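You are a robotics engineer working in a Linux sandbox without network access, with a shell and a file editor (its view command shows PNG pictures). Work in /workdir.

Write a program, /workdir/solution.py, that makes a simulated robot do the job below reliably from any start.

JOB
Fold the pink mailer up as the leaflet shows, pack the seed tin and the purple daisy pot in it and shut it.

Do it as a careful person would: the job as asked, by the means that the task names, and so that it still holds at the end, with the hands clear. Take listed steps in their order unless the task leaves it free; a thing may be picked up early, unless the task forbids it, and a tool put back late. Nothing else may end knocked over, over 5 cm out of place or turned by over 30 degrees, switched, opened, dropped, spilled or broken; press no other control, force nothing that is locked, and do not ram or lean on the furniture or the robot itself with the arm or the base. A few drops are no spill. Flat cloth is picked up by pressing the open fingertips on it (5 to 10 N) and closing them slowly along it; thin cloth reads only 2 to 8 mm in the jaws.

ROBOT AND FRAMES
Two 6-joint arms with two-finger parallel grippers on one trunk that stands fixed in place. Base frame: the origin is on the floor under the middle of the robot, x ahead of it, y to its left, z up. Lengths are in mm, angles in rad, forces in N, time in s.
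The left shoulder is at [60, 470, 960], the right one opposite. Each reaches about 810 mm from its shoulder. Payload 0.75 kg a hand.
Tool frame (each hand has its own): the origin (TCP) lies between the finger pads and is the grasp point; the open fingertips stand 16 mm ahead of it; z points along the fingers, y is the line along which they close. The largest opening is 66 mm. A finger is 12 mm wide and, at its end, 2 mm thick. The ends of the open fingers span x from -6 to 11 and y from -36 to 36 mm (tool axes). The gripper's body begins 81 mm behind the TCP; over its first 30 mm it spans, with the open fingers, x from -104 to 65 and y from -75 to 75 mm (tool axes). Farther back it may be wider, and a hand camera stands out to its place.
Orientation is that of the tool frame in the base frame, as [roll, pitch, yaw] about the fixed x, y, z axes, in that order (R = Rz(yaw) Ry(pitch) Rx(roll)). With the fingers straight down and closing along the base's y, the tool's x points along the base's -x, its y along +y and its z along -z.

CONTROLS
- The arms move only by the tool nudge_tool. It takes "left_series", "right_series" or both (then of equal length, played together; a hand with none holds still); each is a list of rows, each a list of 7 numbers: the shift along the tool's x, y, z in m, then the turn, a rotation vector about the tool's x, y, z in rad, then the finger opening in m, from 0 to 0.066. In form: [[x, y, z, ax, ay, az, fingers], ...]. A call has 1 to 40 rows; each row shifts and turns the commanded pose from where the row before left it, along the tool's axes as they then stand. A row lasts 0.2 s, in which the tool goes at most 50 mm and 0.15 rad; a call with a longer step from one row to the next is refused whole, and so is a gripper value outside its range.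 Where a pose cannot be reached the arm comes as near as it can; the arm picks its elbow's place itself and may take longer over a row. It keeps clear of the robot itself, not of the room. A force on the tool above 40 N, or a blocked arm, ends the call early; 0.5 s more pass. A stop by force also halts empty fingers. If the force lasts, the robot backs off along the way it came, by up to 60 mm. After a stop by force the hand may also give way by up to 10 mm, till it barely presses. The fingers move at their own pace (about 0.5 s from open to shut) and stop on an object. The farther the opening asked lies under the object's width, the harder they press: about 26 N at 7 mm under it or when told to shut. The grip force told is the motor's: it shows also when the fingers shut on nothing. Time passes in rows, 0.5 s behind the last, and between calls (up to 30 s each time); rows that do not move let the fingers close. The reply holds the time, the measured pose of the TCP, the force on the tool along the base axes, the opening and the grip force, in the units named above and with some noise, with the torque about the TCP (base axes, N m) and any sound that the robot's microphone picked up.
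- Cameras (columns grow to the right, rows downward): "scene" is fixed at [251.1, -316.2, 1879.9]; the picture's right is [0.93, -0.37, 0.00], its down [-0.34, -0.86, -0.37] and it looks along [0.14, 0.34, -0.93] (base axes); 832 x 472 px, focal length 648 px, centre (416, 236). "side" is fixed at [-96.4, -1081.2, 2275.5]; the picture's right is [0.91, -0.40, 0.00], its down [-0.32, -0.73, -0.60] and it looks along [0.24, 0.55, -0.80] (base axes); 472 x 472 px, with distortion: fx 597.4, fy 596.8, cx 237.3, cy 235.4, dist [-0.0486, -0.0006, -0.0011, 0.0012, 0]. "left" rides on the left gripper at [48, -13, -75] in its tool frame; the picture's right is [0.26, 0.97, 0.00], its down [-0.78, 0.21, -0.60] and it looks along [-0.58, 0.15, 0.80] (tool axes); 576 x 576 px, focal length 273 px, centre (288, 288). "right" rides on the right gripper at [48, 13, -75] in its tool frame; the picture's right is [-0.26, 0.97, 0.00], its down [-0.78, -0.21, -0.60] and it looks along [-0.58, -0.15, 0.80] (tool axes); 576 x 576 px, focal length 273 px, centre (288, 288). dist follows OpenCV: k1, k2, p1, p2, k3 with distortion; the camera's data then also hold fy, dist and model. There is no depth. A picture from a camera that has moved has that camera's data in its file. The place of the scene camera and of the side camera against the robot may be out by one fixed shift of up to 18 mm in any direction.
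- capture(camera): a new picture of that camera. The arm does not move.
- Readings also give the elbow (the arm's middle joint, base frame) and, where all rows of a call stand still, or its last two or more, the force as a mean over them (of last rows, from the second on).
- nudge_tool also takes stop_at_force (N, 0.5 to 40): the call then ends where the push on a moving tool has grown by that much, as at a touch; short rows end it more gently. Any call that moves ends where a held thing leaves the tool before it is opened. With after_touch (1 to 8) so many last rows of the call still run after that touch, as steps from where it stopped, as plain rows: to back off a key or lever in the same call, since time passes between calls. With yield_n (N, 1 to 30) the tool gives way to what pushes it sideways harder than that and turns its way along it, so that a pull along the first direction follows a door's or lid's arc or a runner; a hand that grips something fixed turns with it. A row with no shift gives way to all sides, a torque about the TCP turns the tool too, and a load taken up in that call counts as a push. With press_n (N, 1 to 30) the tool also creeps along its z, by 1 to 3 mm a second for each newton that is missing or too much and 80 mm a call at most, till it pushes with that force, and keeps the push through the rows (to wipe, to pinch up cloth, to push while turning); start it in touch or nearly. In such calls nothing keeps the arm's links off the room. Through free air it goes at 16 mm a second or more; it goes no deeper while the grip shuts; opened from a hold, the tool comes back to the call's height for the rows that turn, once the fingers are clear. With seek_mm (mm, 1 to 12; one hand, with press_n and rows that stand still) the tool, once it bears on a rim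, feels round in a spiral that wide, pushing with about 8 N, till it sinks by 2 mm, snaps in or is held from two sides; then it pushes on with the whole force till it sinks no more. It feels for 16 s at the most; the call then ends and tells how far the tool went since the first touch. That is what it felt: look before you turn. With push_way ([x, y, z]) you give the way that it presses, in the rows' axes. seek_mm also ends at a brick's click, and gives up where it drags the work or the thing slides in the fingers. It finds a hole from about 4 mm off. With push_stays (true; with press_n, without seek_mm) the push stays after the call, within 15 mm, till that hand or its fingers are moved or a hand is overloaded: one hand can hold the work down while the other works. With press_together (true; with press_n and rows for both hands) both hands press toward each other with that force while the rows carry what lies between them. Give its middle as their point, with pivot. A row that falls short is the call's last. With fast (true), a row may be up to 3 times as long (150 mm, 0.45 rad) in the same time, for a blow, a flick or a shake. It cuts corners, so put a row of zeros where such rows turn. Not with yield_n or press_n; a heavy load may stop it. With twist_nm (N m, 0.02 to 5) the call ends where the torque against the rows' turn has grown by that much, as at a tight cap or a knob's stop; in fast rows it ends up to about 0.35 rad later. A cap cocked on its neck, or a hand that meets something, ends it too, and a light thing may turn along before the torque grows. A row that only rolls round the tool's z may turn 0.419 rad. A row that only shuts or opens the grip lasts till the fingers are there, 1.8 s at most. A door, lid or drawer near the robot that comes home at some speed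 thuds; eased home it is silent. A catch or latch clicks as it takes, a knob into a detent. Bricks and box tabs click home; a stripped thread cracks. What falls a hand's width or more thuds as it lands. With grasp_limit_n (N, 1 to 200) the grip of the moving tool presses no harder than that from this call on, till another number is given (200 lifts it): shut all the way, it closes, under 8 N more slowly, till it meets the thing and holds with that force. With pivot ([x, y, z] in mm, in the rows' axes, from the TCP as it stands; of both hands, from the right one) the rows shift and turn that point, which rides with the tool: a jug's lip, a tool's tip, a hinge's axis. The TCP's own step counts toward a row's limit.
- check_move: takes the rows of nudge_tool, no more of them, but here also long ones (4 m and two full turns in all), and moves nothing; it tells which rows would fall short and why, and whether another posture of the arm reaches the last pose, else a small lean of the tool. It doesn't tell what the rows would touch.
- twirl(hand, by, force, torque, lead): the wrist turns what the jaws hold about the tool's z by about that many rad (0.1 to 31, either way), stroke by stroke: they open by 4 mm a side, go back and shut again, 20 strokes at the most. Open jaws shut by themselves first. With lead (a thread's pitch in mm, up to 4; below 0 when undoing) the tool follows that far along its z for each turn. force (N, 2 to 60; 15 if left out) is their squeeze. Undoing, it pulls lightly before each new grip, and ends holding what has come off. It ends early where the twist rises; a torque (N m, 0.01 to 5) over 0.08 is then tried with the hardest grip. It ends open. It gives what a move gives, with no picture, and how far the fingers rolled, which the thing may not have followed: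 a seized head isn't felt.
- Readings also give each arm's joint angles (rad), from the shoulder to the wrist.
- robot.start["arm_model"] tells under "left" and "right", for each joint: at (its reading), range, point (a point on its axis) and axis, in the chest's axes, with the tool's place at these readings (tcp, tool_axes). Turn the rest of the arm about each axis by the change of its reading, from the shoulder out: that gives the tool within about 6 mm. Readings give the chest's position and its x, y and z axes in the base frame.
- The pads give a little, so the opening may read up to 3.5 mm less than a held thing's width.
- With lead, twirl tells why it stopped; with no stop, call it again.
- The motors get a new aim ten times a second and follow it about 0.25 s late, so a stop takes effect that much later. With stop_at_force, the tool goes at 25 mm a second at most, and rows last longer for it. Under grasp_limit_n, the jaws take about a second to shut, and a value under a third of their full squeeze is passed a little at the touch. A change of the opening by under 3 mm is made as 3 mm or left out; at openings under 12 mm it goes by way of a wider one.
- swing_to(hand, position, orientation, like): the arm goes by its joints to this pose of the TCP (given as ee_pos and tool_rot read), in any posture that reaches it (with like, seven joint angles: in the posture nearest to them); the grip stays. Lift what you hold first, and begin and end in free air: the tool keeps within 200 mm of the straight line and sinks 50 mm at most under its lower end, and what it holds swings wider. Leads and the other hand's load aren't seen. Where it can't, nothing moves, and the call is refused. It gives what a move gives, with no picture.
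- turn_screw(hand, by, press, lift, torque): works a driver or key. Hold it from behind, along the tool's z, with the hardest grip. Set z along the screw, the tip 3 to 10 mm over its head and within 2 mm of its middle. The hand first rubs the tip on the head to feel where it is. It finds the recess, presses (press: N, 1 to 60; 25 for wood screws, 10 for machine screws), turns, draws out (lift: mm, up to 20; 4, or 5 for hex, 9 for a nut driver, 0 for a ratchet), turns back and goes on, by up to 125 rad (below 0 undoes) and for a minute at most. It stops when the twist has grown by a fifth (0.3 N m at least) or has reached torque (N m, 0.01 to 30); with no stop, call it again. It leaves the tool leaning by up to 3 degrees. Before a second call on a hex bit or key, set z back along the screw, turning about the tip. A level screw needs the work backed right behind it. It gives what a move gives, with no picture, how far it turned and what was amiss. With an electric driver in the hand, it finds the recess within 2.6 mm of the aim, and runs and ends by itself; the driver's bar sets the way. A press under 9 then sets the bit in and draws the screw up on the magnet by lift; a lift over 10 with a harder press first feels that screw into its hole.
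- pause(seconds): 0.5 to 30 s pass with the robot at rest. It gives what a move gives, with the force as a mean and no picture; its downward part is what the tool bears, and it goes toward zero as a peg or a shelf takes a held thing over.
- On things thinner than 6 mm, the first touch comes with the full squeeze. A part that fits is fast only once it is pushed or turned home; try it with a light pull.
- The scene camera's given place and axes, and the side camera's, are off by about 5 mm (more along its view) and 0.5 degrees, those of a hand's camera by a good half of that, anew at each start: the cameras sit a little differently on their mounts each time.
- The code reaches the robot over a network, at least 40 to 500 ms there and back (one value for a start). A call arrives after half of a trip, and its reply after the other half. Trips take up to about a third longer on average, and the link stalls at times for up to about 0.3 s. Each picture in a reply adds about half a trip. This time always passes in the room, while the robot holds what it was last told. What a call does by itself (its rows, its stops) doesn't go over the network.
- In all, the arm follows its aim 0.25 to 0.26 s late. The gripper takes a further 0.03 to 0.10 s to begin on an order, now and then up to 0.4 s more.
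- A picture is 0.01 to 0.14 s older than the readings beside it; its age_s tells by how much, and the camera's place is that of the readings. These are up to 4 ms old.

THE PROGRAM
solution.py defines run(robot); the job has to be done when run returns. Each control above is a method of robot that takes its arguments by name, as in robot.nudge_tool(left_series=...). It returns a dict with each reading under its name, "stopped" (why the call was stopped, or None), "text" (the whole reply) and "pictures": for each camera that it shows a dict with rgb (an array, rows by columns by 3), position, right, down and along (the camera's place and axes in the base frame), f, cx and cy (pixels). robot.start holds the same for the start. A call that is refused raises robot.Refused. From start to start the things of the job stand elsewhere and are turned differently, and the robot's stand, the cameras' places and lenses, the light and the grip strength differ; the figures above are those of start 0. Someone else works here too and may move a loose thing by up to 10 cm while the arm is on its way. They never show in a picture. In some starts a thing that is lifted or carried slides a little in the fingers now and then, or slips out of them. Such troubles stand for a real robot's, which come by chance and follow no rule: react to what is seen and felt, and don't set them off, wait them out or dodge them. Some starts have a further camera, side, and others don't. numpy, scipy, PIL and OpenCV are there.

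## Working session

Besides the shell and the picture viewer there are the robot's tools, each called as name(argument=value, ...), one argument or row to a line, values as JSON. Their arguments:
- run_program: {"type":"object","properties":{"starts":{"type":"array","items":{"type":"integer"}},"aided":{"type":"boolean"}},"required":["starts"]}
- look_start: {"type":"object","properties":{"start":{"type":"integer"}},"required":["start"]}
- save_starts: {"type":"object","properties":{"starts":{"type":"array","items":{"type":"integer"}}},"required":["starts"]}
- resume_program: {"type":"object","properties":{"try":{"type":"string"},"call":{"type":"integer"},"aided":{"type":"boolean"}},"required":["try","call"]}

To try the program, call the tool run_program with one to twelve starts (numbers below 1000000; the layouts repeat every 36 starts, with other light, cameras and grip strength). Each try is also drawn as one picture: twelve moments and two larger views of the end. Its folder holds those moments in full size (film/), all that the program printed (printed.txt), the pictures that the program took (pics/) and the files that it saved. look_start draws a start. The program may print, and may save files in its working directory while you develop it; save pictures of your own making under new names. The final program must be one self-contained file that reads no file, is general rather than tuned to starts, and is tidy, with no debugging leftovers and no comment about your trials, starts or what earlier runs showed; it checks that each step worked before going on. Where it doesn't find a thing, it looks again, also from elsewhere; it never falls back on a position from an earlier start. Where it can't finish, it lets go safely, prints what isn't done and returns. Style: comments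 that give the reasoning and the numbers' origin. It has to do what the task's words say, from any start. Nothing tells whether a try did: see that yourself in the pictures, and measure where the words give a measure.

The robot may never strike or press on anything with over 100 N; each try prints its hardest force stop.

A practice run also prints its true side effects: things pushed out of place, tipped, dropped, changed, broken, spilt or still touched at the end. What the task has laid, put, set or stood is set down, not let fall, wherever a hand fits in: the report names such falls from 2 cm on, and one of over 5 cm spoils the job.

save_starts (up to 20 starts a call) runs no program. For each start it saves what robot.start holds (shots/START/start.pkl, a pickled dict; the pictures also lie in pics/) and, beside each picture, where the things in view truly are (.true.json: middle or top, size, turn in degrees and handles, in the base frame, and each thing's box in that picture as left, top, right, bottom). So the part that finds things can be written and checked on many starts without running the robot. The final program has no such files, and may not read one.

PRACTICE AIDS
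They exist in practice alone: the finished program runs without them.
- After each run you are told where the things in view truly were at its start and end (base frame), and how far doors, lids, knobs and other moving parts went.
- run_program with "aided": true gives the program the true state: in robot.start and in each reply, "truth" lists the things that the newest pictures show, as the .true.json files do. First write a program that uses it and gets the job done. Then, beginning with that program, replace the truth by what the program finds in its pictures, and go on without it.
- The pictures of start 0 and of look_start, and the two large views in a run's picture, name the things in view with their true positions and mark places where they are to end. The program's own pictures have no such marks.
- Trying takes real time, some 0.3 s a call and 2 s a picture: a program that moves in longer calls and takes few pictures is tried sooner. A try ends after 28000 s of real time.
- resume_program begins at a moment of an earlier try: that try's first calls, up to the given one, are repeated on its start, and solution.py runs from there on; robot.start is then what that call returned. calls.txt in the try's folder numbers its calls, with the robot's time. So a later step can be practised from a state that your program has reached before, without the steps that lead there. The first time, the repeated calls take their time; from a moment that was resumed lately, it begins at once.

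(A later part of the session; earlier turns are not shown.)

```bash
cd /workdir; sed -n 420,700p src/5_job.py
```

```text
        def feasible(axes, spin, rise):
            point = collar + 8 * axes[:, 2]
            turning = [Goal(point + 20 * UP, turn(np.radians(t * spin)) @ axes) for t in np.linspace(0, 1, 5)]
            way = [Goal(point - 55 * axes[:, 2], axes, TIP, OPEN), Goal(point), *turning, Goal(point + rise * UP)]
            with suppress(Trouble):
                self.arms.posture_for(RIGHT, way)
                if self.arms.gap_along(way, things) > 3:
                    yield way

        def tipping(foot):
            for roll, angle in product((0, 180), (180, -180, 165, -165)):
                axes = pointing(foot, 51.5, roll)
                yield from feasible(axes, angle * axes[:, 2], 8)

        foot = heading - self.eyes.state()[2]
        yield from tipping(foot)
        good = [h for h in range(-90, 150, 15) if all(any(tipping(h + doubt)) for doubt in (-8, 8))]
        for share, wish in product((1, 0.6, 0.3), sorted(good, key=lambda h: cos(h - foot), reverse=True)):
            for lean, dip, roll in product((0, -15, 15), (90, 70, 110), (0, 180)):
                axes = turn(np.radians(lean) * vec(cos(foot), sin(foot), 0)) @ pointing(foot, dip, roll)
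                yield from feasible(axes, share * ((wish - foot + 180) % 360 - 180) * UP, 0)

    def stand_pot_up(self, place, heading):
        for way in self.ways_to_stand(place, heading):
            with suppress(Trouble):
                self.travel(RIGHT, way[0], way[1:])
                break
        else:
            raise Trouble(f'the hand cannot get at the fallen {POT}')
        self.settle(RIGHT)
        self.grasp(POT, way[1].point)
        self.carry(POT, way[2:-1])
        self.set_down(POT, way[-1].point, -80 * way[0].axes[:, 2])

    def packed(self, name):
        return self.side_stands(LEFT) and self.eyes.in_box(self.things[name])

    def clear_the_way(self):
        """Someone may have put a thing into the way. One that the lid hangs over has to wait."""
        for name in self.things if self.place is not None else ():
            if not self.parked(name):
                with suppress(NoGrasp):
                    self.park(name)

    def put_in_place(self, strictness):
        """The hands only reach all round the mailer within about 8 mm, 14 mm and 3.5 degrees of its place."""
        allowed = self.leeway / strictness * vec(8, 14, 3.5)
        for _ in range(3):
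            if self.place is None or (abs(self.eyes.state()[:3] - (*self.place, 0)) < allowed).all():
                return
            if all(self.angles[hand + ' outer'] < 10 or self.side_stands(hand) for hand in SIDE):
                self.slide()
            else:
                self.hold_front(RIGHT, True)

    def flat_spot(self, hand):
        """Where and how the fingertips press on the flat card: on side wall, ear or wing, whichever first keeps
        the hand off the platform. At a dip under 55 degrees the pads would not touch, and the fingers' shells have no grip."""
        choice = [(30, 125), (85, 105), (178, 100)] if self.angles['back'] < 15 else [(-10, 138)]
        spots = [sided(hand, u, v, 5) for u, v in choice]
        return (next((spot for spot in spots if (self.arms.origin + self.arms.axes @ spot)[0] > 320), spots[-1]),
                self.arms.axes.T @ sided_axes(hand, -82, 55))

    def slide(self):
        """Drags the mailer to its place and squares it, by the fingertips of both hands pressed on it far apart."""
        self.let_go()
        arms, state, ways = self.arms, self.eyes.state()[:3], {}
        for hand in SIDE:
            spot, *how = on_ridge(hand, -5, 14, 30) if self.side_stands(hand) else (*self.flat_spot(hand), 14, HEEL, 0)
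            self.bear_down(hand, 'slide', spot, *how)
            path = [self.on_table((x, y)) + arms.axes.T @ yawed(np.radians(heading)) @ spot
                    for x, y, heading in np.linspace(state, (*self.place, 0), 6)]
            # The table holds back with about half of the press, and the soft joints would trail by that.
            drags = [6 * step / max(np.linalg.norm(step), 2) - 14 * UP for step in np.diff(path, axis=0)]
            ways[hand] = [Goal(push=drags[0]), *[Goal(point, push=drag) for point, drag in zip(path[1:], drags)]]
        self.move(ways, step=8)
        for _ in range(3):
            if max(np.linalg.norm(arms.miss(hand)[:2]) for hand in SIDE) > 3:
                self.move({hand: Goal(push=arms.exerted(hand) * (1, 1, 0) - 14 * UP) for hand in SIDE})
        self.move({hand: Goal((*arms.tip(hand)[:2], arms.aimed_tip(hand)[2]), push=-14 * UP) for hand in SIDE})
        for hand in SIDE:
            self.release(hand)
        arms.reframe(vec(*self.place, TABLE), np.eye(3))
        self.look(moved=25)

    # ------------------------------------------------------------ front and back wall

    def prise(self, hand, crease, out, length, angle):
        """Lifts a flap off the table. A fingertip slides along the table into its cut edge and
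        presses on it toward the crease; the pad's friction then carries the edge up its arc."""
        depth = min(15, length * sin(max(angle, 0)))
        axes = pointing(np.degrees(np.arctan2(-out[1], -out[0])), 80, -90)

        def edge(a, force):
            along = cos(a) * out + sin(a) * UP
            return Goal(crease + length * along + depth * axes[:, 2], push=-force * along)

        arc = [edge(angle + a, 8 if depth < 8 else 5) for a in (3, 6, 12, 18, 26, 34, 42, 50, 58, 66, 74) if angle + a < 78]
        start = edge(angle, 0).point
        self.travel(hand, Goal(start + 9 * out + 45 * UP, axes, pad_tip(1), OPEN), [Goal(start), *arc])
        self.move({hand: Goal(start + 9 * out + 6 * UP)}, free=True)
        self.settle(hand)
        if start[2] < 2:
            self.move({hand: [Goal(start + 6 * out), Goal(push=-10 * UP)]}, step=3)
            start[2] = self.arms.tip(hand)[2]
            self.move({hand: [Goal(start + 6 * out, push=-6 * UP), Goal(start, push=-11 * out - 6 * UP)]}, step=3)
        else:
            self.move({hand: [Goal(start + 6 * out), edge(angle, 4)]}, step=3)
        self.move({hand: [*arc, Goal(push=(0, 0, 0)), Goal(arc[-1].point + 47 * out - 8 * UP)]})

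    def prise_wing(self):
        """The left lid wing, bent up a little, is the handle by which the back wall is raised."""
        self.press(RIGHT, 'lid', vec(170, -52, 5), pointing(70, 46), 16, HEEL)
        self.prise(LEFT, vec(182, 72, 0), vec(0, 1, 0), 56.5, self.angles['left wing'])
        self.angles['left wing'] = 30
        self.look('left wing')

    def raise_back(self):
        """Lid and back wall go up together. The wing unbends on the way, which keeps the arm in reach."""
        self.press(RIGHT, 'flat floor', vec(4, -50, 5), pointing(76, 38), 18, HEEL, 24)

        def at(back, wing=None):
            return wing_grip(LEFT, back, np.interp(back, [30, 90], [0, -3]),
                             np.interp(back, [0, 90], [38, 10]) if wing is None else wing, 15, (178, 110))

        first = at(self.angles['back'], max(self.angles['left wing'], 38 - self.angles['back']))
        first.width = 40
        way = [at(a) for a in [*range(int(self.angles['back']) + 5, 98, 4), 90, 80, 70, 60, 50, 42]]
        self.grip(LEFT, 'lid wing', first, way)
        self.move({LEFT: way})
        self.back_off(LEFT, 55, 34)
        self.release(RIGHT)
        self.angles.update({'back': 40, 'left wing': 24})
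        self.look('back', 'left wing')

    def bend_front(self):
        """No finger gets under the flat front wall. So it is held down while the rest of the
        mailer is swung up about its crease, by the lid wing."""
        self.press(RIGHT, 'front wall', vec(-85, -30, 5), pointing(66, 41), 16, HEEL, 22, (-18, -50, 60))
        now, crease = self.angles['back'], vec(-54, 0, CARD / 2)

        def at(a):
            goal, swing = wing_grip(LEFT, np.interp(a, [0, 30], [now, 46]), 0, 15, 25, (182, 110)), turn((0, -np.radians(a), 0))
            return Goal(crease + swing @ (goal.point - crease), swing @ goal.axes, PAD)

        way = [at(a) for a in (*range(7, 64, 7), 54, 44, 34, 24, 16, 8, 0)]
        self.grip(LEFT, 'lid wing', wing_grip(LEFT, now, self.angles['lid'], self.angles['left wing'], 25, (182, 110), 44), way)
        self.move({LEFT: way[:-4]})
        self.release(RIGHT)
        self.move({LEFT: way[-4:]})
        self.back_off(LEFT, 55, 34)
        self.angles['front'] = 27
        self.look('front', 'back', 'left wing', moved=15)

    def overfold_back(self):
        """A crease springs back to about six tenths of how far it was bent, so the wall has to go
        to some 145 degrees to stay upright. The left hand takes it as far as the platform
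        lets it; then a finger of the right hand presses it on down."""
        self.hold_side(RIGHT)

        def at(back, down=0):
            return wing_grip(LEFT, back, np.interp(back, [44, 90, 160], [0, -7, -10]),
                             np.interp(back, [44, 90, 130], [25, 10, -3]), 32, (185, 110), down=down)

        def finger(back, down=0, off=4):
            return Goal(on_panel('back', {'back': back}, 110, -55, -off), pointing(119, 45, -60), TIP, 0, -down * UP)

        now = self.angles['back']
        first = wing_grip(LEFT, now, self.angles['lid'], self.angles['left wing'], 32, (185, 110), 44)
        way = [at(a, np.interp(a, [44, 70, 128], [0, 4, 6])) for a in np.linspace(now, 130, 18)[1:]]
        self.grip(LEFT, 'lid wing', first, [*way, at(150)])
        self.move({LEFT: way})
        self.angles.update({'back': 128, 'lid': -4, 'left wing': -3})
        self.release(RIGHT)
        self.travel(RIGHT, finger(128, off=35), [finger(128), finger(165)])
        self.move({RIGHT: finger(128, 3)}, step=6)
        self.move({LEFT: [at(136, 5), at(143, 3), at(150, 2)],
                   RIGHT: [finger(138, 6), finger(146, 8), finger(154, 10)]}, step=6)
        self.back_off(LEFT, 55, 30)
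        self.move({RIGHT: finger(162, 16)}, step=6, rest=2)
        self.move({RIGHT: [finger(a, (a - 100) / 10) for a in range(160, 99, -10)]
                   + [finger(88), Goal(finger(88).point + (22, -25, 15))]})
        self.angles.update({'back': 83, 'lid': 0, 'left wing': 8, 'left back ear': -12, 'right back ear': -12})
        self.look('back', 'lid', 'left wing', 'left back ear', 'right back ear', moved=20)

    def overfold_front(self):
        """A finger under the raised edge stands the wall up and presses it on over the floor.
        It works near the holding hand, so that the push does not turn the mailer."""
        self.hold_side(RIGHT)
        now = self.angles['front']
        depth = min(15, 64.2 * sin(now) - 2)

        def at(a, force=0, off=1.4):
            width, axes = np.interp(a, [90, 120, 150], [66, 40, 28]), pointing(0, np.interp(a, [90, 150], [80, 66]), -90)
            if a < 80:
                point = on_panel('front', {'front': a}, -118.2, -62, -off) + depth * axes[:, 2]
            else:
                point = on_panel('front', {'front': a}, -118.2 + depth, -62, -off)
            return Goal(point, axes, pad_tip(1, width), width, force * (vec(cos(a), 0, -sin(a)) if a < 90 else -UP))

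        first = at(now, 2)
        self.travel(LEFT, Goal(first.point + (-12, 0, 50), first.axes, first.tip, OPEN), [first, at(150)])
        self.move({LEFT: Goal(first.point + (-12, 0, 0))}, free=True)
        self.settle(LEFT)
        self.move({LEFT: [first] + [at(a, 4) for a in np.arange(now + 4, 61, 7)]}, step=5)
        self.move({LEFT: [at(a, force) for a, force in ((70, 3), (79, 2)) if a > now]
                   + [at(a, (a - 90) / 9) for a in range(90, 141, 10)]})
        self.move({LEFT: at(156, 12)}, step=5, rest=2)
        self.move({LEFT: [at(a, (a - 90) / 9) for a in range(140, 89, -10)] + [at(79, 0, 8), Goal((-80, -62, 95))]})
        self.angles['front'] = 74
        self.look('front')

    # ------------------------------------------------------------ ears and side walls

    def squeeze(self, hand, flap, along, reach):
        """Folds a flap that is already well bent flat onto its panel, so that it stays at a right
        angle. One finger swings it round while the other waits behind the panel; then the jaws
        shut on both layers, which read 4 to 7 mm."""
        Q, t = panel_poses({**self.angles, flap: 0})[flap]
        crease, inside, axis = Q @ vec(along, PANELS[flap][1][1], 0) + t, Q[:, 2], Q @ vec(*PANELS[flap][2], 0)
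        out = np.cross(inside, axis)
        fingers = -cos(26) * out - sin(26) * np.sign(axis[2]) * axis
        pad = 1 if axes_of(fingers, inside)[2, 0] < 0 else -1
        axes = axes_of(fingers, pad * inside)

        def at(a, force=0, off=2.4):
            onward = cos(a) * inside - sin(a) * out
            point = crease + reach * (cos(a) * out + sin(a) * inside) - off * onward
            width = (point - crease) @ inside + np.interp(a, [110, 135], [10, 2.5]) if a >= 90 else reach + 11
            return Goal(point, axes, pad_tip(pad, width), width, force * onward)

        now = min(self.angles[flap], 85)
        first = at(now, off=14)
        way = [at(a, force) for a, force in (*zip(np.linspace(now, 90, 4), (0, 1, 1.5, 1.5)),
                                             (105, 1.5), (120, 1), (132, 0), (144, 0), (154, 0))]
        self.travel(hand, Goal(first.point - 35 * fingers, axes, first.tip, first.width), way)
        self.move({hand: first}, free=True)
        self.settle(hand)
        self.move({hand: way})
        self.move({hand: Goal(width=0, tip=TIP)}, rest=3)
        caught = 3.2 < self.arms.arm[hand].opening < 12
        self.move({hand: [at(a) for a in (150, 135, 120, 100, 90)] + [at(90, off=25)]})
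        self.back_off(hand, 35)
        self.angles[flap] = 96
        if caught:
            self.done.add(flap)

    def fold_ear(self, hand, wall):
        """The shut fingertips sweep the ear inward, close to the floor where the wall gives least."""
        self.hold_floor(OTHER[hand])
        ear, end = f'{hand} {wall} ear', 1 if wall == 'back' else -1

        def at(a, off=4):
            point = on_panel(ear, {**self.angles, ear: a}, 66 * end, 122 * SIDE[hand], -off)
            point[2] = max(point[2], 12)
            return Goal(point, sided_axes(hand, -90 - end * np.interp(a, [0, 110], [16, -5]), 40), TIP, 0)

        now = self.angles[ear]
        if now < 45:
            first, way = at(now, 22), [at(a) for a in (10, 25, 45, 70, 95, 120) if a > now]
            self.travel(hand, Goal(first.point + sided(hand, 0, 25, 15), first.axes, TIP, 0), way)
            self.move({hand: first}, free=True)
            self.settle(hand)
            self.move({hand: way}, step=6)
            self.move({hand: [at(100), at(80), at(60), at(45), at(45, 14)]})
            self.back_off(hand, 40)
            self.angles[ear] = 58
        self.squeeze(hand, ear, 84 * end, 24)
        self.look(ear, wall)

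    def swing_lid(self, *stations):
        """Takes the lid by its left wing through these angles of back wall, lid and wing."""
        self.hold_front(RIGHT)
        chain = ('back', 'lid', 'left wing')
        way = [wing_grip(LEFT, *angles, 20, (165, 100)) for angles in stations]
        self.grip(LEFT, 'lid wing', wing_grip(LEFT, *map(self.angles.get, chain), 20, (165, 100), 45), way)
        self.move({LEFT: way})
        self.back_off(LEFT, 55, 45)
        self.angles.update(zip(chain, stations[-1]))
        self.look(*chain, high=True)
```

```bash
cd /workdir; sed -n 700,960p src/5_job.py
```

```text
    def stand_back(self):
        """Folding the ears has pushed the back wall outward. If it leans by ten degrees, its
        ears' corners rise so far that the side wall cannot close over them."""
        self.swing_lid((88, 0, -14), (94, 2, -14), (96, 8, -3), (91, 2, -3), (87, 0, -3))

    def lean_lid(self):
        """Bends the lid back a little, out of the way of the hand that packs."""
        self.swing_lid((90, -8, -3), (90, -22, -3), (90, -34, -3), (89, -20, -3), (89, -8, -3))
        self.done.add('lean')

    def fold_side(self, hand):
        """Stands the outer wall up and rolls the inner wall over the ears, down into its slots."""
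        holder, s = OTHER[hand], SIDE[hand]
        if not self.side_stands(holder):
            self.stand_back()
        self.eyes.locked.update(name for name in CREASES if name.endswith('ear'))
        self.hold_front(holder)
        chain = [f'{hand} {part}' for part in ('outer', 'top', 'inner')]

        def under(a):
            """The shut fingers under the flap's end, which they raise to this angle."""
            axes, pad = wall_jaws(hand, 38)
            slant, depth = max(a, 60), np.interp(a, [60, 88], [34, 50])
            return Goal(sided(hand, SIDE_U, 83.4 + 135.5 * cos(a) - depth * cos(slant) + 3 * sin(slant),
                              1.4 + 135.5 * sin(a) - depth * sin(slant) - 3 * cos(slant)),
                        axes @ yawed(-s * np.radians(np.interp(a, [24, 88], [102, 80]))), pad_tip(pad, 0), 0)

        def on_inner(outer, top, inner, along, dip, off=2.0, clear=0, roll=0):
            """One finger on the inner wall; the other, once the jaws open, stands `clear` of the upright outer wall."""
            axes, pad = wall_jaws(hand, dip)
            point = on_panel(chain[2], dict(zip(chain, (outer, top, inner))), SIDE_U, (155.1 + along) * s, -off)
            width = 0 if roll else (85.3 + clear - s * point[1]) / sin(dip)
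            return Goal(point, axes @ yawed(-s * np.radians(roll)), pad_tip(pad, width), width)

        def on_outer(a, off=2.0):
            """A wall that has sprung open again: one finger behind its ridge, the other over the inner wall."""
            (axes, pad), width = wall_jaws(hand, np.interp(a, [60, 89], [68, 72])), np.interp(a, [70, 89], [OPEN, 52])
            point = on_panel(chain[0], {chain[0]: a}, SIDE_U, 148.2 * s, -off) + 14 * axes[:, 2]
            return Goal(point, axes, pad_tip(-pad, width), width)

        over = [on_inner(*x) for x in ((91, 15, 8, 13, 44, 4.5, 0, 70), (91, 35, 8, 13, 56, 4.5, 0, 45),
                                       (91, 55, 8, 13, 68, 3.5, 0, 20), (91, 70, 8, 14, 74, 3, 10),
                                       (91, 82, 10, 16, 76, 2.4, 12), (91, 80, 30, 22, 82, 2.4, 11))]
        down = [on_inner(*x) for x in ((91, 80, 50, 33, 88, 2, 6), (90, 82, 58, 46, 90, 2, 1), (90, 84, 64, 58, 90))]
        # The finger rises as it pushes the inner wall home, which eases the tabs over the floor.
        home = [on_inner(90, *x, 90, 1.4) for x in ((82, 78, 57), (76, 91, 54), (68, 105, 51), (64, 117, 48))]
        outer, top, inner = (self.angles[name] for name in chain)
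        if top + inner > 60:
            first, way = on_outer(outer, 7), [on_outer(a) for a in np.linspace(outer, 89, 5)]
            self.travel(hand, Goal(first.point - 50 * first.axes[:, 2], first.axes, first.tip, first.width), way + down + home)
            self.move({hand: [first, *way]}, step=8)
        else:
            way = [under(a) for a in (24, 30, 36, 44, 52, 60, 68, 76, 82, 88)]
            self.travel(hand, Goal(sided(hand, SIDE_U, 240, 35), way[0].axes, way[0].tip, 0), way + over + down + home)
            self.move({hand: Goal(sided(hand, SIDE_U, 232, 14))}, free=True)
            self.settle(hand)
            # The holding hand tips the mailer about its far edge, which lifts the flap off the table.
            grip, axes = self.arms.aimed_tip(holder), self.arms.aim(holder)[1]
            edge, tipped = sided(holder, 0, 83.4, 0), turn((s * np.radians(10), 0, 0))
            self.move({holder: Goal(edge + tipped @ (grip - edge), tipped @ axes, push=(0, 0, 0))}, step=6)
            self.move({hand: [Goal(sided(hand, SIDE_U, 203, 14)), way[0]]}, step=8)
            self.move({holder: [Goal(grip, axes), Goal(push=-14 * UP)], hand: way[1:3]}, step=6)
            self.angles.update(zip(chain, (27, 10, 9)))
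            self.eyes.look([], chain, 6)
            self.move({hand: way[3:]})
            self.move({hand: over}, step=6)
        self.move({hand: down}, step=6)
        self.arms.clicks = 0
        self.move({hand: home}, step=3)
        for grip in (10, 13, 13):
            if self.arms.clicks < 2:
                # Squeezed home, then lightly pinched, the inner wall is drawn down into its slots by the sliding fingers.
                if grip > 10:
                    self.move({hand: Goal(width=14)}, rest=2)
                    self.move({hand: Goal((*self.arms.tip(hand)[:2], 25))}, step=8)
                self.move({hand: Goal(width=0, tip=TIP)}, rest=3, grasp_limit_n=200)
                self.move({hand: [Goal(push=-2 * grip * UP), Goal(self.arms.aimed_tip(hand) - 6 * UP)]},
                          step=2, rest=2, grasp_limit_n=grip)
                self.move({hand: Goal(self.arms.tip(hand) - 2 * UP, push=(0, 0, 0))})
        self.move({hand: Goal(width=24, tip=TIP)}, rest=3, grasp_limit_n=200)
        self.back_off(hand, 85)
        if self.arms.clicks >= 2:
            self.done.add(chain[2])
        self.angles.update(zip(chain, SIDE_WALL_SHAPES[-1]))
        self.angles.update({f'{hand} front ear': 90, f'{hand} back ear': 90})
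        self.look(*chain, 'back')

    def latch_side(self, hand):
        """A wall that stands but has not clicked rests on its tabs; a push on its ridge sends them home."""
        self.arms.clicks = 0
        for along in (0, 25, -25):
            if not self.arms.clicks:
                self.bear_down(hand, 'ridge', *on_ridge(hand, along, 26))
                self.release(hand)
        self.done.add(hand + ' inner')
        self.look()

    def side_stands(self, hand):
        return self.angles[hand + ' outer'] > 82

    # ------------------------------------------------------------ packing and shutting

    def pack(self, name):
        """The thing is carried round the lid's wing and in over the side wall."""
        _, _, low, dip, heading, place = THINGS[name]
        self.let_go()
        self.locate(name)
        if self.packed(name):
            del self.things[name]
            return
        end, axes = vec(*place, CARD + low), pointing(heading, dip, 180)
        try:
            way = self.pick(name, [(dip, 180, 10, -50)], lambda point, _: [
                Goal(point + 46 * UP), Goal((point[0], min(point[1], -235), 46 + low)), Goal((-30, -225, 46 + low), axes),
                Goal((-30, -190, 80 + low)), Goal((-30, end[1], 80 + low)), Goal(end + (-8, 0, 76)), Goal(end)])
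        except NoGrasp:
            # The balls that stand for hand and card are up to 9 mm larger than these.
            return self.park(name, -9)
        self.carry(name, way[:2])
        if not self.eyes.look([LEFT], (), 15):
            raise Trouble('the box is not where it was')
        self.carry(name, way[2:-1])
        self.set_down(name, end, vec(-12, 0, 95))
        del self.things[name]
        self.look()

    def bend_tuck(self):
        self.hold_ridge(RIGHT)

        def at(tuck, lid=-6, width=None):
            Q, t = panel_poses({'back': 90, 'lid': lid, 'tuck': tuck})['tuck']
            return Goal(Q @ vec(262, 57, 0) + t, Q @ pointing(-112, 0, -90), PAD, width)

        now = self.angles['tuck']
        way = [at(a) for a in (*np.arange(now, 130, 15), 138, 120, 105, 90, 75)]
        self.grip(LEFT, 'tuck flap', at(now, self.angles['lid'] + self.angles['back'] - 90, 50), way, 45)
        self.move({LEFT: way})
        self.back_off(LEFT, 55, 36)
        self.angles.update({'tuck': 68, 'lid': -7})
        self.look('tuck', 'lid', high=True)

    def bend_wing(self, hand):
        """The lid gives way to a push, so the wing is first rolled round in loose jaws."""
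        self.hold_ridge(OTHER[hand])
        wing = hand + ' wing'

        def at(a, width=None, back=0):
            Q, t = panel_poses({**self.angles, wing: a})[wing]
            fingers = Q @ sided(hand, -sin(14), -cos(14), 0)
            axes = min((axes_of(fingers, k * Q[:, 2]) for k in (1, -1)), key=lambda R: R[2, 0])
            return Goal(Q @ sided(hand, 172, 92, 0) + t - back * fingers, axes, TIP, width)

        now = self.angles[wing]
        way = [at(a) for a in (*np.linspace(now, 106, 9), 93, 80, 66, 53)]
        self.travel(hand, at(now, 40, 60), way)
        self.move({hand: at(now, 40)}, free=True)
        self.move({hand: Goal(width=6)}, rest=2)
        self.move({hand: way})
        self.back_off(hand, 55, 30)
        self.angles[wing] = 45
        self.look(wing, 'lid', high=True)

    def fold_wing(self, hand):
        """This pushes sideways high up, and would tip the box over a finger on its ridge."""
        self.hold_front(OTHER[hand])
        self.squeeze(hand, hand + ' wing', 155, 33)
        self.look(hand + ' wing', 'lid', high=True)

    def shut_lid(self, hand=RIGHT):
        """The open jaws straddle the corner of lid and tuck. They hold the tuck bent in so far
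        that it passes inside the front wall, which takes 108 degrees, and carry the lid down."""
        self.hold_ridge(OTHER[hand])
        s = SIDE[hand]

        def straddle(lid, tuck, along, dip, gap=0, force=0):
            ahead, across = vec(cos(dip), 0, -sin(dip)), vec(sin(dip), 0, cos(dip))
            axes, pad = axes_of(cos(28) * ahead - vec(0, s * sin(28), 0), across), -1
            if axes[1, 0] * s < 0:
                axes, pad = axes @ yawed(np.pi), 1
            angles = {'back': 90, 'lid': lid, 'tuck': tuck}
            point = on_panel('tuck', angles, 223.7 + along, 24 * s, -3)
            top = np.array([on_panel('lid', angles, u, 0, -2.5) for u in range(225, 170, -2)]) - point
            width = min(OPEN, (top[top @ ahead <= max(0, top[0] @ ahead)] @ across).max() + gap)
            return Goal(point, axes, pad_tip(pad, width), width, -force * vec(cos(lid), 0, sin(lid)))

        now, tuck = self.angles['lid'] + self.angles['back'] - 90, self.angles['tuck']
        way = [straddle(*x) for x in ((now, tuck, 30, 80, 14), (now + 2, 100, 30, 80, 14), (now + 4, 126, 30, 80, 10))]
        way += [straddle(lid, np.interp(lid, [57, 72], [132, 118]), np.interp(lid, [10, 57, 72], [28, 22, 16]),
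                         np.interp(lid, [10, 72], [80, 64]), 0, 1.5)
                for lid in (10, 22, 34, 46, 57, 65, 72) if lid > now + 4]
        last = way[-1]
        upper_finger = pad_tip(-np.sign(last.tip[1]), 52)
        press = [Goal(on_panel('lid', {'back': 90, 'lid': lid}, 203, 24 * s, -3), last.axes, upper_finger, 52, -force * UP)
                 for lid, force in ((72, 1), (80, 2), (86, 3), (90, 4), (90, 10))]
        self.travel(hand, Goal(way[0].point + 30 * UP, way[0].axes, way[0].tip, way[0].width), way + press)
        self.settle(hand)
        self.move({hand: way}, step=8)
        self.move({hand: press[0]}, step=5)
        self.release(OTHER[hand])
        self.move({hand: press[1:]}, step=5, rest=2)
        self.move({hand: [Goal(push=(0, 0, 0)), Goal(press[-1].point + 60 * UP)]})
        self.angles.update({'lid': 90, 'tuck': 89})
        self.look('lid', 'tuck', free=True)

    # ------------------------------------------------------------ all of it

    def plan(self):
        """Each part of the job in the leaflet's order: its name, the test that it is done, and the step that does it."""
        angles, done = self.angles, self.done
        yield 'find the mailer', lambda: 'survey' in done, self.survey
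        for name in THINGS:
            yield f'find the {name}', lambda: name in self.things, self.locate, name
        for name in sorted(THINGS, key=lambda name: -self.things[name][0]):
            yield f'move the {name} aside', lambda: self.parked(name), self.park, name, -9
        self.place, self.leeway = FLAT_PLACE, 1.5
        yield 'prise up a lid wing', lambda: angles['left wing'] > 24, self.prise_wing
        yield 'raise the back wall', lambda: angles['back'] > 26, self.raise_back
        self.place, self.leeway = WORK_PLACE, 1
        yield 'bend the front wall', lambda: angles['front'] > 16, self.bend_front
        yield 'fold the back wall', lambda: angles['back'] > 74, self.overfold_back
        yield 'fold the front wall', lambda: angles['front'] > 64, self.overfold_front
        self.leeway = 1.25
        for hand in SIDE:
            for wall in ('back', 'front'):
                ear = f'{hand} {wall} ear'
                yield f'fold the {ear}', lambda: ear in done and angles[ear] > 80, self.fold_ear, hand, wall
        self.leeway = 1.6
        for hand in SIDE:
            yield f'fold the {hand} side wall', lambda: self.side_stands(hand), self.fold_side, hand
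            yield f'latch the {hand} side wall', lambda: hand + ' inner' in done, self.latch_side, hand
            self.eyes.locked.update(f'{hand} {part}' for part in ('outer', 'top', 'inner'))
            yield 'lean the lid back', lambda: 'lean' in done, self.lean_lid
        self.eyes.locked.update(('front', 'back'))
        angles.update(front=90, back=90)
        for name in THINGS:
            yield f'pack the {name}', lambda: name not in self.things, self.pack, name
        yield 'bend the tuck flap', lambda: angles['tuck'] > 55, self.bend_tuck
        for hand in SIDE:
            yield f'bend the {hand} lid wing', lambda: angles[hand + ' wing'] > 35, self.bend_wing, hand
        for hand in SIDE:
            yield f'fold the {hand} lid wing', lambda: angles[hand + ' wing'] > 84, self.fold_wing, hand
        yield 'shut the lid', lambda: angles['lid'] + angles['back'] > 176, self.shut_lid


def run(robot):
    job = Job(robot)
    try:
        for part in job.plan():
            job.until(*part)
    except Unfinished as what:
        print(f'Not done: could not {what}, nor do what comes after it.')
        try:
            job.recover()
        except Trouble as trouble:
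            print(f'The hands may not be clear: {trouble}')
    else:
        print('The mailer is folded, packed and shut.')
```

```bash
cd /workdir; cat src/3_arm.py
```

```text
# ---------------------------------------------------------------- moving the arms

# Points of the hand in tool axes. The fingertips end 16 mm ahead of the TCP and
# their middle is 2.5 mm off its x.
TIP = vec(2.5, 0, 15.5)
HEEL = vec(6.5, 0, 16)          # the edge of the fingertips that meets the card when the hand leans
ON_CARD = 4.2                   # its height over the table when it does
OPEN = 66.0
# Joint stiffness in N m/rad, from how far the command must lead to give a push.
STIFFNESS = vec(68, 330, 290, 30, 70, 20)
# The hand as balls (x, y, z, radius) in tool axes: fingers, rail, body and both cameras.
OPEN_HAND = np.array([(2, y * s, z, r) for s in (-1, 1)
                      for y, z, r in ((34, 10, 7), (40, -12, 15), (44, -45, 26), (56, -82, 26))]
                     + [(0, 0, -110, 48), (0, 0, -180, 48), (42, 0, -82, 26), (-62, 0, -108, 32), (-103, 0, -108, 32)], float)
HAND_BALLS = np.vstack([OPEN_HAND, (2, 0, 10, 7), (2, 0, -15, 18), (0, 0, -50, 30)])     # the fingers may also be shut
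PLATFORM = (175.0, 840.0)       # the robot's own platform lies behind this x and below this z
LEAFLET = 590.0                 # the leaflet stands beyond this x and leans away


def arm_balls(hand, q):
    """Hand and forearm as balls in the base frame."""
    p, R, points, _ = chain(hand, q)
    return np.vstack([np.c_[HAND_BALLS[:, :3] @ R.T + p, HAND_BALLS[:, 3]],
                      np.c_[np.linspace(points[3], points[2], 6), np.full(6, 45)]])


class Trouble(Exception):
    """A step did not go as it should."""


class FellShort(Trouble):
    """An arm did not get to a pose, though nothing was in its way."""


def pad_tip(y, width=OPEN):
    """The inner edge of the fingertip on the tool's +y (1) or -y (-1) side."""
    return TIP + vec(0, y * width / 2, 0)


class Goal:
    """Where a point of the hand is to be. What is left out stays as it was."""

    def __init__(self, point=None, axes=None, tip=None, width=None, push=None):
        self.point, self.axes, self.tip, self.width, self.push = point, axes, tip, width, push


def joint_lag(hand, q):
    """Middle and half width (rad) of the band by which each joint trails its command:
    gravity droops the shoulder and elbow, and friction grows with their load."""
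    p, R, points, axes = chain(hand, q)
    weights = (((points[1] + points[2]) / 2, 7.8, 1), ((points[2] + points[3]) / 2, 6.9, 2),
               (points[3] + 90 * R[:, 2], 9.8, 5))
    load = np.zeros(6)
    for place, newtons, last in weights:
        arms = place - points[:last + 1]
        load[:last + 1] += newtons / 1000 * (arms[:, 0] * axes[:last + 1, 1] - arms[:, 1] * axes[:last + 1, 0])
    middle = -load * vec(0, 2.7, 2.0, 9, 9, 0)
    half = vec(2.4, 2.0, 2.0, 3.5, 4.0, 3.0) + abs(load) * vec(0, 1.7, 1.7, 0, 0, 0)
    return middle / 1000, half / 1000


class Arm:
    """One arm: what it reads, what it was told, and where it is meant to be."""

    def __init__(self, hand, reading):
        self.hand = hand
        self.offset = np.zeros(6)       # true joint angles less their readings
        self.seat = seat_of(hand, np.zeros(5))
        self.trim = np.zeros((2, 6))    # lag beyond the model, going down and going up
        self.tip = TIP
        self.sure = False               # whether the commanded pose is known exactly
        self.read(reading)
        self.width = float(np.clip(self.opening, 0, OPEN))
        self.start_from(self.measured)

    def read(self, reading):
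        h = self.hand
        p = np.array(reading[h + '_ee_pos'], float)
        R = Rotation.from_euler('xyz', reading[h + '_tool_rot']).as_matrix()
        q = np.delete(np.array(reading[h + '_joint angles'], float), 2)
        for _ in range(2):              # the pose reading is steadier than the joint readings
            at, axes_now, points, axes = chain(h, q)
            J = np.hstack([np.cross(axes, at - points) / 200, axes])
            q = q + np.linalg.solve(J @ J.T + 1e-3 * np.eye(6), J @ np.r_[(p - at) / 200, turn_of(R @ axes_now.T)])
        self.measured, self.q = (p, R), q
        self.opening = reading[h + '_width']
        self.force = np.array(reading[h + '_contact_force'], float)

    def start_from(self, commanded):
        self.commanded = commanded
        self.q_told = nearest_posture(self.hand, *commanded, self.q)
        self.aim = self.q + self.offset
        self.way = np.zeros(6)
        self.push = np.zeros(3)

    def recalibrate(self, offset, seat):
        self.aim, self.offset, self.seat = self.aim + offset - self.offset, offset, seat

    def pose(self):
        return seated(self.hand, self.q + self.offset, self.seat)

    def command_for(self, q, width, push):
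        """The pose to command so that the true joints come to q, pushing with this force."""
        self.way = np.clip(self.way + (q - self.aim) / 0.0007, -1, 1)
        middle, half = joint_lag(self.hand, q)
        p, R, points, axes = chain(self.hand, q)
        torque = np.cross(axes, p + R @ self.tip - points) @ push / 1000
        up = (self.way + 1) / 2
        self.q_told = (q - self.offset + middle + half * self.way + torque / STIFFNESS
                       + up * self.trim[1] + (1 - up) * self.trim[0])
        if not in_range(self.q_told):
            raise Trouble(f'the {self.hand} arm cannot take that pose')
        self.aim, self.width, self.push = q, width, push
        return (*forward(self.hand, self.q_told), width)

    def learn(self, q_before):
        """After a move through free air, a joint that moved shows its real lag."""
        middle, half = joint_lag(self.hand, self.q)
        for j in range(6):
            if abs(self.way[j]) == 1 and (self.q[j] - q_before[j]) * self.way[j] > 0.001:
                side = int(self.way[j] > 0)
                extra = self.q_told[j] - self.q[j] - middle[j] - half[j] * self.way[j]
                self.trim[side, j] += 0.6 * (np.clip(extra, -0.012, 0.012) - self.trim[side, j])


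class Arms:
    """Moves both hands in the mailer's frame: origin under the middle of its floor,
    u toward the lid, v to the left, z up from the table."""

    def __init__(self, robot):
        self.robot = robot
        self.arm = {h: Arm(h, robot.start) for h in SIDE}
        self.axes, self.origin = np.eye(3), vec(0, 0, TABLE)
        self.clicks = 0
        self.obstacles = lambda: np.zeros((0, 4))

    def take(self, reply):
        for arm in self.arm.values():
            arm.read(reply)
        self.clicks += reply['text'].count('click')
        return reply

    def reframe(self, origin, axes):
        self.origin, self.axes = origin, axes

    def to_base(self, p, R):
        return self.origin + self.axes @ p, self.axes @ R

    def from_base(self, p, R):
        return self.axes.T @ (p - self.origin), self.axes.T @ R

    def to_arm(self, hand, p, R):
        (Q, t), (p, R) = self.arm[hand].seat, self.to_base(p, R)
        return Q.T @ (p - t), Q.T @ R

    def pose(self, hand):
        return self.from_base(*self.arm[hand].pose())

    def aim(self, hand):
        return self.from_base(*seated(hand, self.arm[hand].aim, self.arm[hand].seat))

    def tip(self, hand):
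        p, R = self.pose(hand)
        return p + R @ self.arm[hand].tip

    def aimed_tip(self, hand):
        p, R = self.aim(hand)
        return p + R @ self.arm[hand].tip

    def miss(self, hand):
        """How far the working point of the hand is from where it is meant to be."""
        return self.tip(hand) - self.aimed_tip(hand)

    def exerted(self, hand):
        """The force on the work: what was asked, and what the joints add by trailing their aim."""
        arm = self.arm[hand]
        p, R, points, axes = chain(hand, arm.aim)
        rates = np.cross(axes, p + R @ arm.tip - points) @ self.axes
        return self.axes.T @ arm.push - np.linalg.solve(rates.T @ (rates / STIFFNESS[:, None]) / 1000, self.miss(hand))

    def gap(self, tip, axes, things=None):
        """How far an open hand would be from all obstacles with its fingertips at this pose."""
        p, R = self.to_base(tip - axes @ TIP, axes)
        things, X = self.obstacles() if things is None else things, OPEN_HAND[:, :3] @ R.T + p
        gaps = np.c_[cdist(X, things[:, :3]) - things[:, 3], np.maximum(X[:, 0] - PLATFORM[0], X[:, 2] - PLATFORM[1])]
        return (gaps - OPEN_HAND[:, 3:]).min()

    def gap_along(self, goals, things):
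        """The least gap on the straight way through these goals."""
        gaps, axes = [], goals[0].axes
        for a, b in zip(goals, goals[1:]):
            before, axes = axes, axes if b.axes is None else b.axes
            for t in np.linspace(0, 1, int(np.linalg.norm(vec(*b.point) - a.point) / 30) + 2):
                point = (1 - t) * vec(*a.point) + t * vec(*b.point)
                gaps.append(self.gap(point, before @ turn(t * turn_of(before.T @ axes)), things))
        return min(gaps)

    def clearance(self, hand):
        p, R = self.pose(hand)
        return min(self.gap(p + R @ TIP, R), (p + R @ TIP)[2] - 20)

    def resync(self, hand):
        """Rows are steps from the commanded pose, which a stop resets to a pose that is only
        roughly known. Commanding the present pose outright makes it known again."""
        arm = self.arm[hand]
        if not arm.sure:
            p, R = arm.commanded
            try:
                self.take(self.robot.swing_to(hand=hand, position=p.tolist(), like=np.insert(arm.q, 2, 0).tolist(),
                                              orientation=Rotation.from_matrix(R).as_euler('xyz').tolist()))
                arm.sure = True
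            except self.robot.Refused:
                pass

    def stations(self, hand, goals):
        """TCP, axes, opening and push at the start and at each goal."""
        arm = self.arm[hand]
        out = [(*self.aim(hand), arm.width, self.axes.T @ arm.push)]
        for g in goals:
            p, R, width, push = out[-1]
            point = p + R @ (arm.tip if g.tip is None else g.tip) if g.point is None else vec(*g.point)
            arm.tip = arm.tip if g.tip is None else g.tip
            R = R if g.axes is None else g.axes
            out.append((point - R @ arm.tip, R, width if g.width is None else g.width,
                        push if g.push is None else vec(*g.push)))
        return out

    def move(self, goals, step=25.0, free=False, rest=0, **options):
        """Straight lines through the goals of one or both hands, `step` mm a row."""
        goals = {h: g if isinstance(g, list) else [g] for h, g in goals.items()}
        count = max(map(len, goals.values()))
        ways = {h: self.stations(h, g + [Goal()] * (count - len(g))) for h, g in goals.items()}
        tracks = {h: [] for h in ways}
        for i in range(count):
            n = 1
            for way in ways.values():
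                (p0, R0, _, f0), (p1, R1, _, f1) = way[i:i + 2]
                n = max(n, np.linalg.norm(p1 - p0) / step, np.linalg.norm(turn_of(R0.T @ R1)) / 0.1,
                        np.linalg.norm(f1 - f0) / 5)
            n = int(np.ceil(n - 1e-6))
            for h, way in ways.items():
                (p0, R0, w0, f0), (p1, R1, w1, f1) = way[i:i + 2]
                for t in np.arange(1, n + 1) / n:
                    near = tracks[h][-1][0] if tracks[h] else self.arm[h].aim
                    q = nearest_posture(h, *self.to_arm(h, p0 + t * (p1 - p0), R0 @ turn(t * turn_of(R0.T @ R1))), near)
                    if q is None or not in_range(q - self.arm[h].offset, 0.015):
                        raise Trouble(f'the {h} arm cannot reach that pose')
                    tracks[h].append((q, w0 + t * (w1 - w0), self.axes @ (f0 + t * (f1 - f0))))
        return self.play(tracks, free, rest, **options)

    def posture_for(self, hand, goals):
        """Of the wrist's two postures for the first goal, the one from which all the goals
        are reached clear of the end stops; if both are, the nearer one."""
        arm, tip = self.arm[hand], self.arm[hand].tip
        poses = [self.to_arm(hand, p, R) for p, R, _, _ in self.stations(hand, goals)[1:]]
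        arm.tip = tip
        options = []
        for first in postures(hand, *poses[0]):
            q, room = first, 0.25
            for pose in poses:
                q = nearest_posture(hand, *pose, q)
                if q is None:
                    raise Trouble(f'that is too far for the {hand} arm')
                room = min(room, (q - arm.offset - JOINT_RANGE[:, 0]).min(), (JOINT_RANGE[:, 1] - q + arm.offset).min())
            if room > 0.03:
                options.append((abs(first - arm.aim).sum() - 40 * room, first))
        if not options:
            raise Trouble(f'the {hand} arm would run into its end stops')
        return min(options, key=lambda o: o[0])[1]

    def route(self, hand, end):
        """A clear way to these joint angles. The wrist goes in straight lines while its own
        joints turn evenly, which passes their straight posture without a whirl. Where the
        direct way is blocked, the wrist first draws back and comes in from a like place."""
        arm, s = self.arm[hand], SIDE[hand]
        other, things = arm_balls(OTHER[hand], self.arm[OTHER[hand]].aim), self.obstacles()

        def gaps(q):
            balls = arm_balls(hand, q)
            X, radius = balls[:, :3], balls[:, 3]
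            return vec((X[:, 2] - TABLE - radius).min(),
                       (np.maximum(X[:, 0] - PLATFORM[0], X[:, 2] - PLATFORM[1]) - radius).min(),
                       (LEAFLET + 0.2 * (X[:, 2] - TABLE) - X[:, 0] - radius).min(),
                       *[(cdist(X, o[:, :3]) - o[:, 3] - radius[:, None]).min() for o in (other, things)])

        wanted = np.minimum(vec(20, 10, 10, 25, 20), np.minimum(gaps(arm.aim), gaps(end)) - 2)

        def leg(a, b):
            count = int(max(np.linalg.norm(b[:3] - a[:3]) / 25, abs(b[3:] - a[3:]).max() / 0.13)) + 1
            track = []
            for k in range(1, count + 1):
                at = a + (b - a) * k / count
                q = reach_to(hand, at[:3])
                if q is None or not in_range(np.r_[q, at[3:]] - arm.offset, 0.02) or (gaps(np.r_[q, at[3:]]) < wanted).any():
                    return None
                track.append(np.r_[q, at[3:]])
            return track

        first, last = (np.r_[chain(hand, q)[2][3], q[3:]] for q in (arm.aim, end))
        detours = [vec(x, s * y, z, 0, 0, 0) for x, y, z in (
            (0, 0, 0), (0, 0, 60), (0, 70, 30), (-60, 0, 60), (0, 0, 130), (-40, 90, 100), (-110, 30, 120),
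            (0, 170, 60), (-40, 30, 220), (-90, 200, 180))]
        outs = [(first + d, leg(first, first + d)) for d in detours]
        ins = [(last + d, leg(last + d, last)) for d in detours]
        pairs = [(a, b) for a in outs for b in ins if a[1] and b[1]]
        pairs.sort(key=lambda p: len(p[0][1]) + len(p[1][1]) + np.linalg.norm((p[0][0] - p[1][0])[:3]) / 25)
        for (a, out), (b, back) in pairs:
            across = leg(a, b)
            if across:
                return out + across + back
        raise Trouble(f'no clear way for the {hand} arm')

    def travel(self, hand, goal, then=()):
        """Through free air to a goal, arriving in a posture that suits the goals after it."""
        for last in (False, True):
            track = self.route(hand, self.posture_for(hand, [goal, *then]))
            width = self.stations(hand, [goal])[1][2]
            try:
                return self.play({hand: [(q, width, np.zeros(3)) for q in track]}, True)
            except FellShort:
                if last:
                    raise
                self.resync(hand)

    def play(self, tracks, free=False, rest=0, **options):
        """Sends the tracks as rows. A call also ends where a panel slips from between the jaws,
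        or at a jolt on a hand that only holds still. Both are harmless: the arms then go on."""
        before = {h: self.arm[h].q for h in tracks}
        todo = [{h: self.arm[h].command_for(*s) for h, s in zip(tracks, stations)} for stations in zip(*tracks.values())]
        todo += todo[-1:] * rest
        harmless, stops = ['left the tool', *[f'({h} hand)' for h in SIDE if h not in tracks]], 0
        while todo:
            series, done = self.rows_for(todo)
            reply = self.take(self.robot.nudge_tool(**series, **options))
            if not reply['stopped'] and 'approached as far' not in reply['text']:
                todo = todo[done[-1] + 1:]
            elif any(words in (reply['stopped'] or '') for words in harmless) and stops < 6:
                stops += 1 if 'left the tool' in reply['stopped'] else 3
                row = re.search(r'row (\d+)', reply['stopped'])
                held = {h: (*arm.commanded, arm.width) for h, arm in self.arm.items()}
                todo = [{**held, **stage} for stage in todo[done[int(row[1]) - 1 if row else -1]:]]
                for h, arm in self.arm.items():
                    arm.commanded, arm.sure = todo[0][h][:2], False
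                    self.resync(h)
                    if not arm.sure:
                        arm.commanded = arm.measured
            else:
                for h in SIDE if reply['stopped'] else tracks:
                    self.arm[h].start_from(self.arm[h].measured)
                    self.arm[h].sure = False
                raise Trouble(reply['stopped']) if reply['stopped'] else FellShort('an arm fell short of its pose')
        for h in tracks:
            arm = self.arm[h]
            if abs(arm.aim[3] - arm.offset[3] - arm.q[3]) > 0.6:
                # Passing its straight posture, the wrist has come out the other way round.
                arm.aim = nearest_posture(h, *forward(h, arm.aim), arm.q + arm.offset)
            elif free and np.linalg.norm(self.miss(h)) > 10:
                # No lag is this large: the robot has changed the commanded pose, or the hand has met something.
                arm.sure = False
                self.resync(h)
                if np.linalg.norm(self.miss(h)) > 12:
                    arm.trim[:] = 0
                    raise Trouble(f'something holds up the {h} hand')
            elif free and arm.sure:
                arm.learn(before[h])
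        return reply

    def rows_for(self, stages):
        """The rows of one call, and the stage that each belongs to. A call has at most 40
        rows, and none may shift the tool by over 50 mm or turn it by over 0.15 rad."""
        series, done = {h + '_series': [] for h in stages[0]}, []
        for i, stage in enumerate(stages):
            steps = {}
            for h, (p, R, width) in stage.items():
                p0, R0 = self.arm[h].commanded
                steps[h] = (R0.T @ (p - p0) / 1000, turn_of(R0.T @ R), float(width) / 1000)
            n = int(max(max(np.linalg.norm(d) / 0.048, np.linalg.norm(a) / 0.145) for d, a, _ in steps.values())) + 1
            if len(done) + n > 40:
                break
            done += [i] * n
            for h, (d, a, width) in steps.items():
                series[h + '_series'] += [[*(d @ turn(a * k / n) / n).tolist(), *(a / n).tolist(), width] for k in range(n)]
                self.arm[h].commanded = stage[h][:2]
        return series, done

    def settle(self, *hands, within=0.8):
        """Takes out what is left of the lag; only for hands in free air."""
        for _ in range(3):
            off = [h for h in hands if np.linalg.norm(self.miss(h)) > within]
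            if not off:
                break
            for h in off:
                arm = self.arm[h]
                error = arm.aim - arm.q - arm.offset
                arm.way = np.where(abs(error) > 0.0008, np.sign(error), arm.way)
            self.move({h: Goal() for h in off}, free=True)
```

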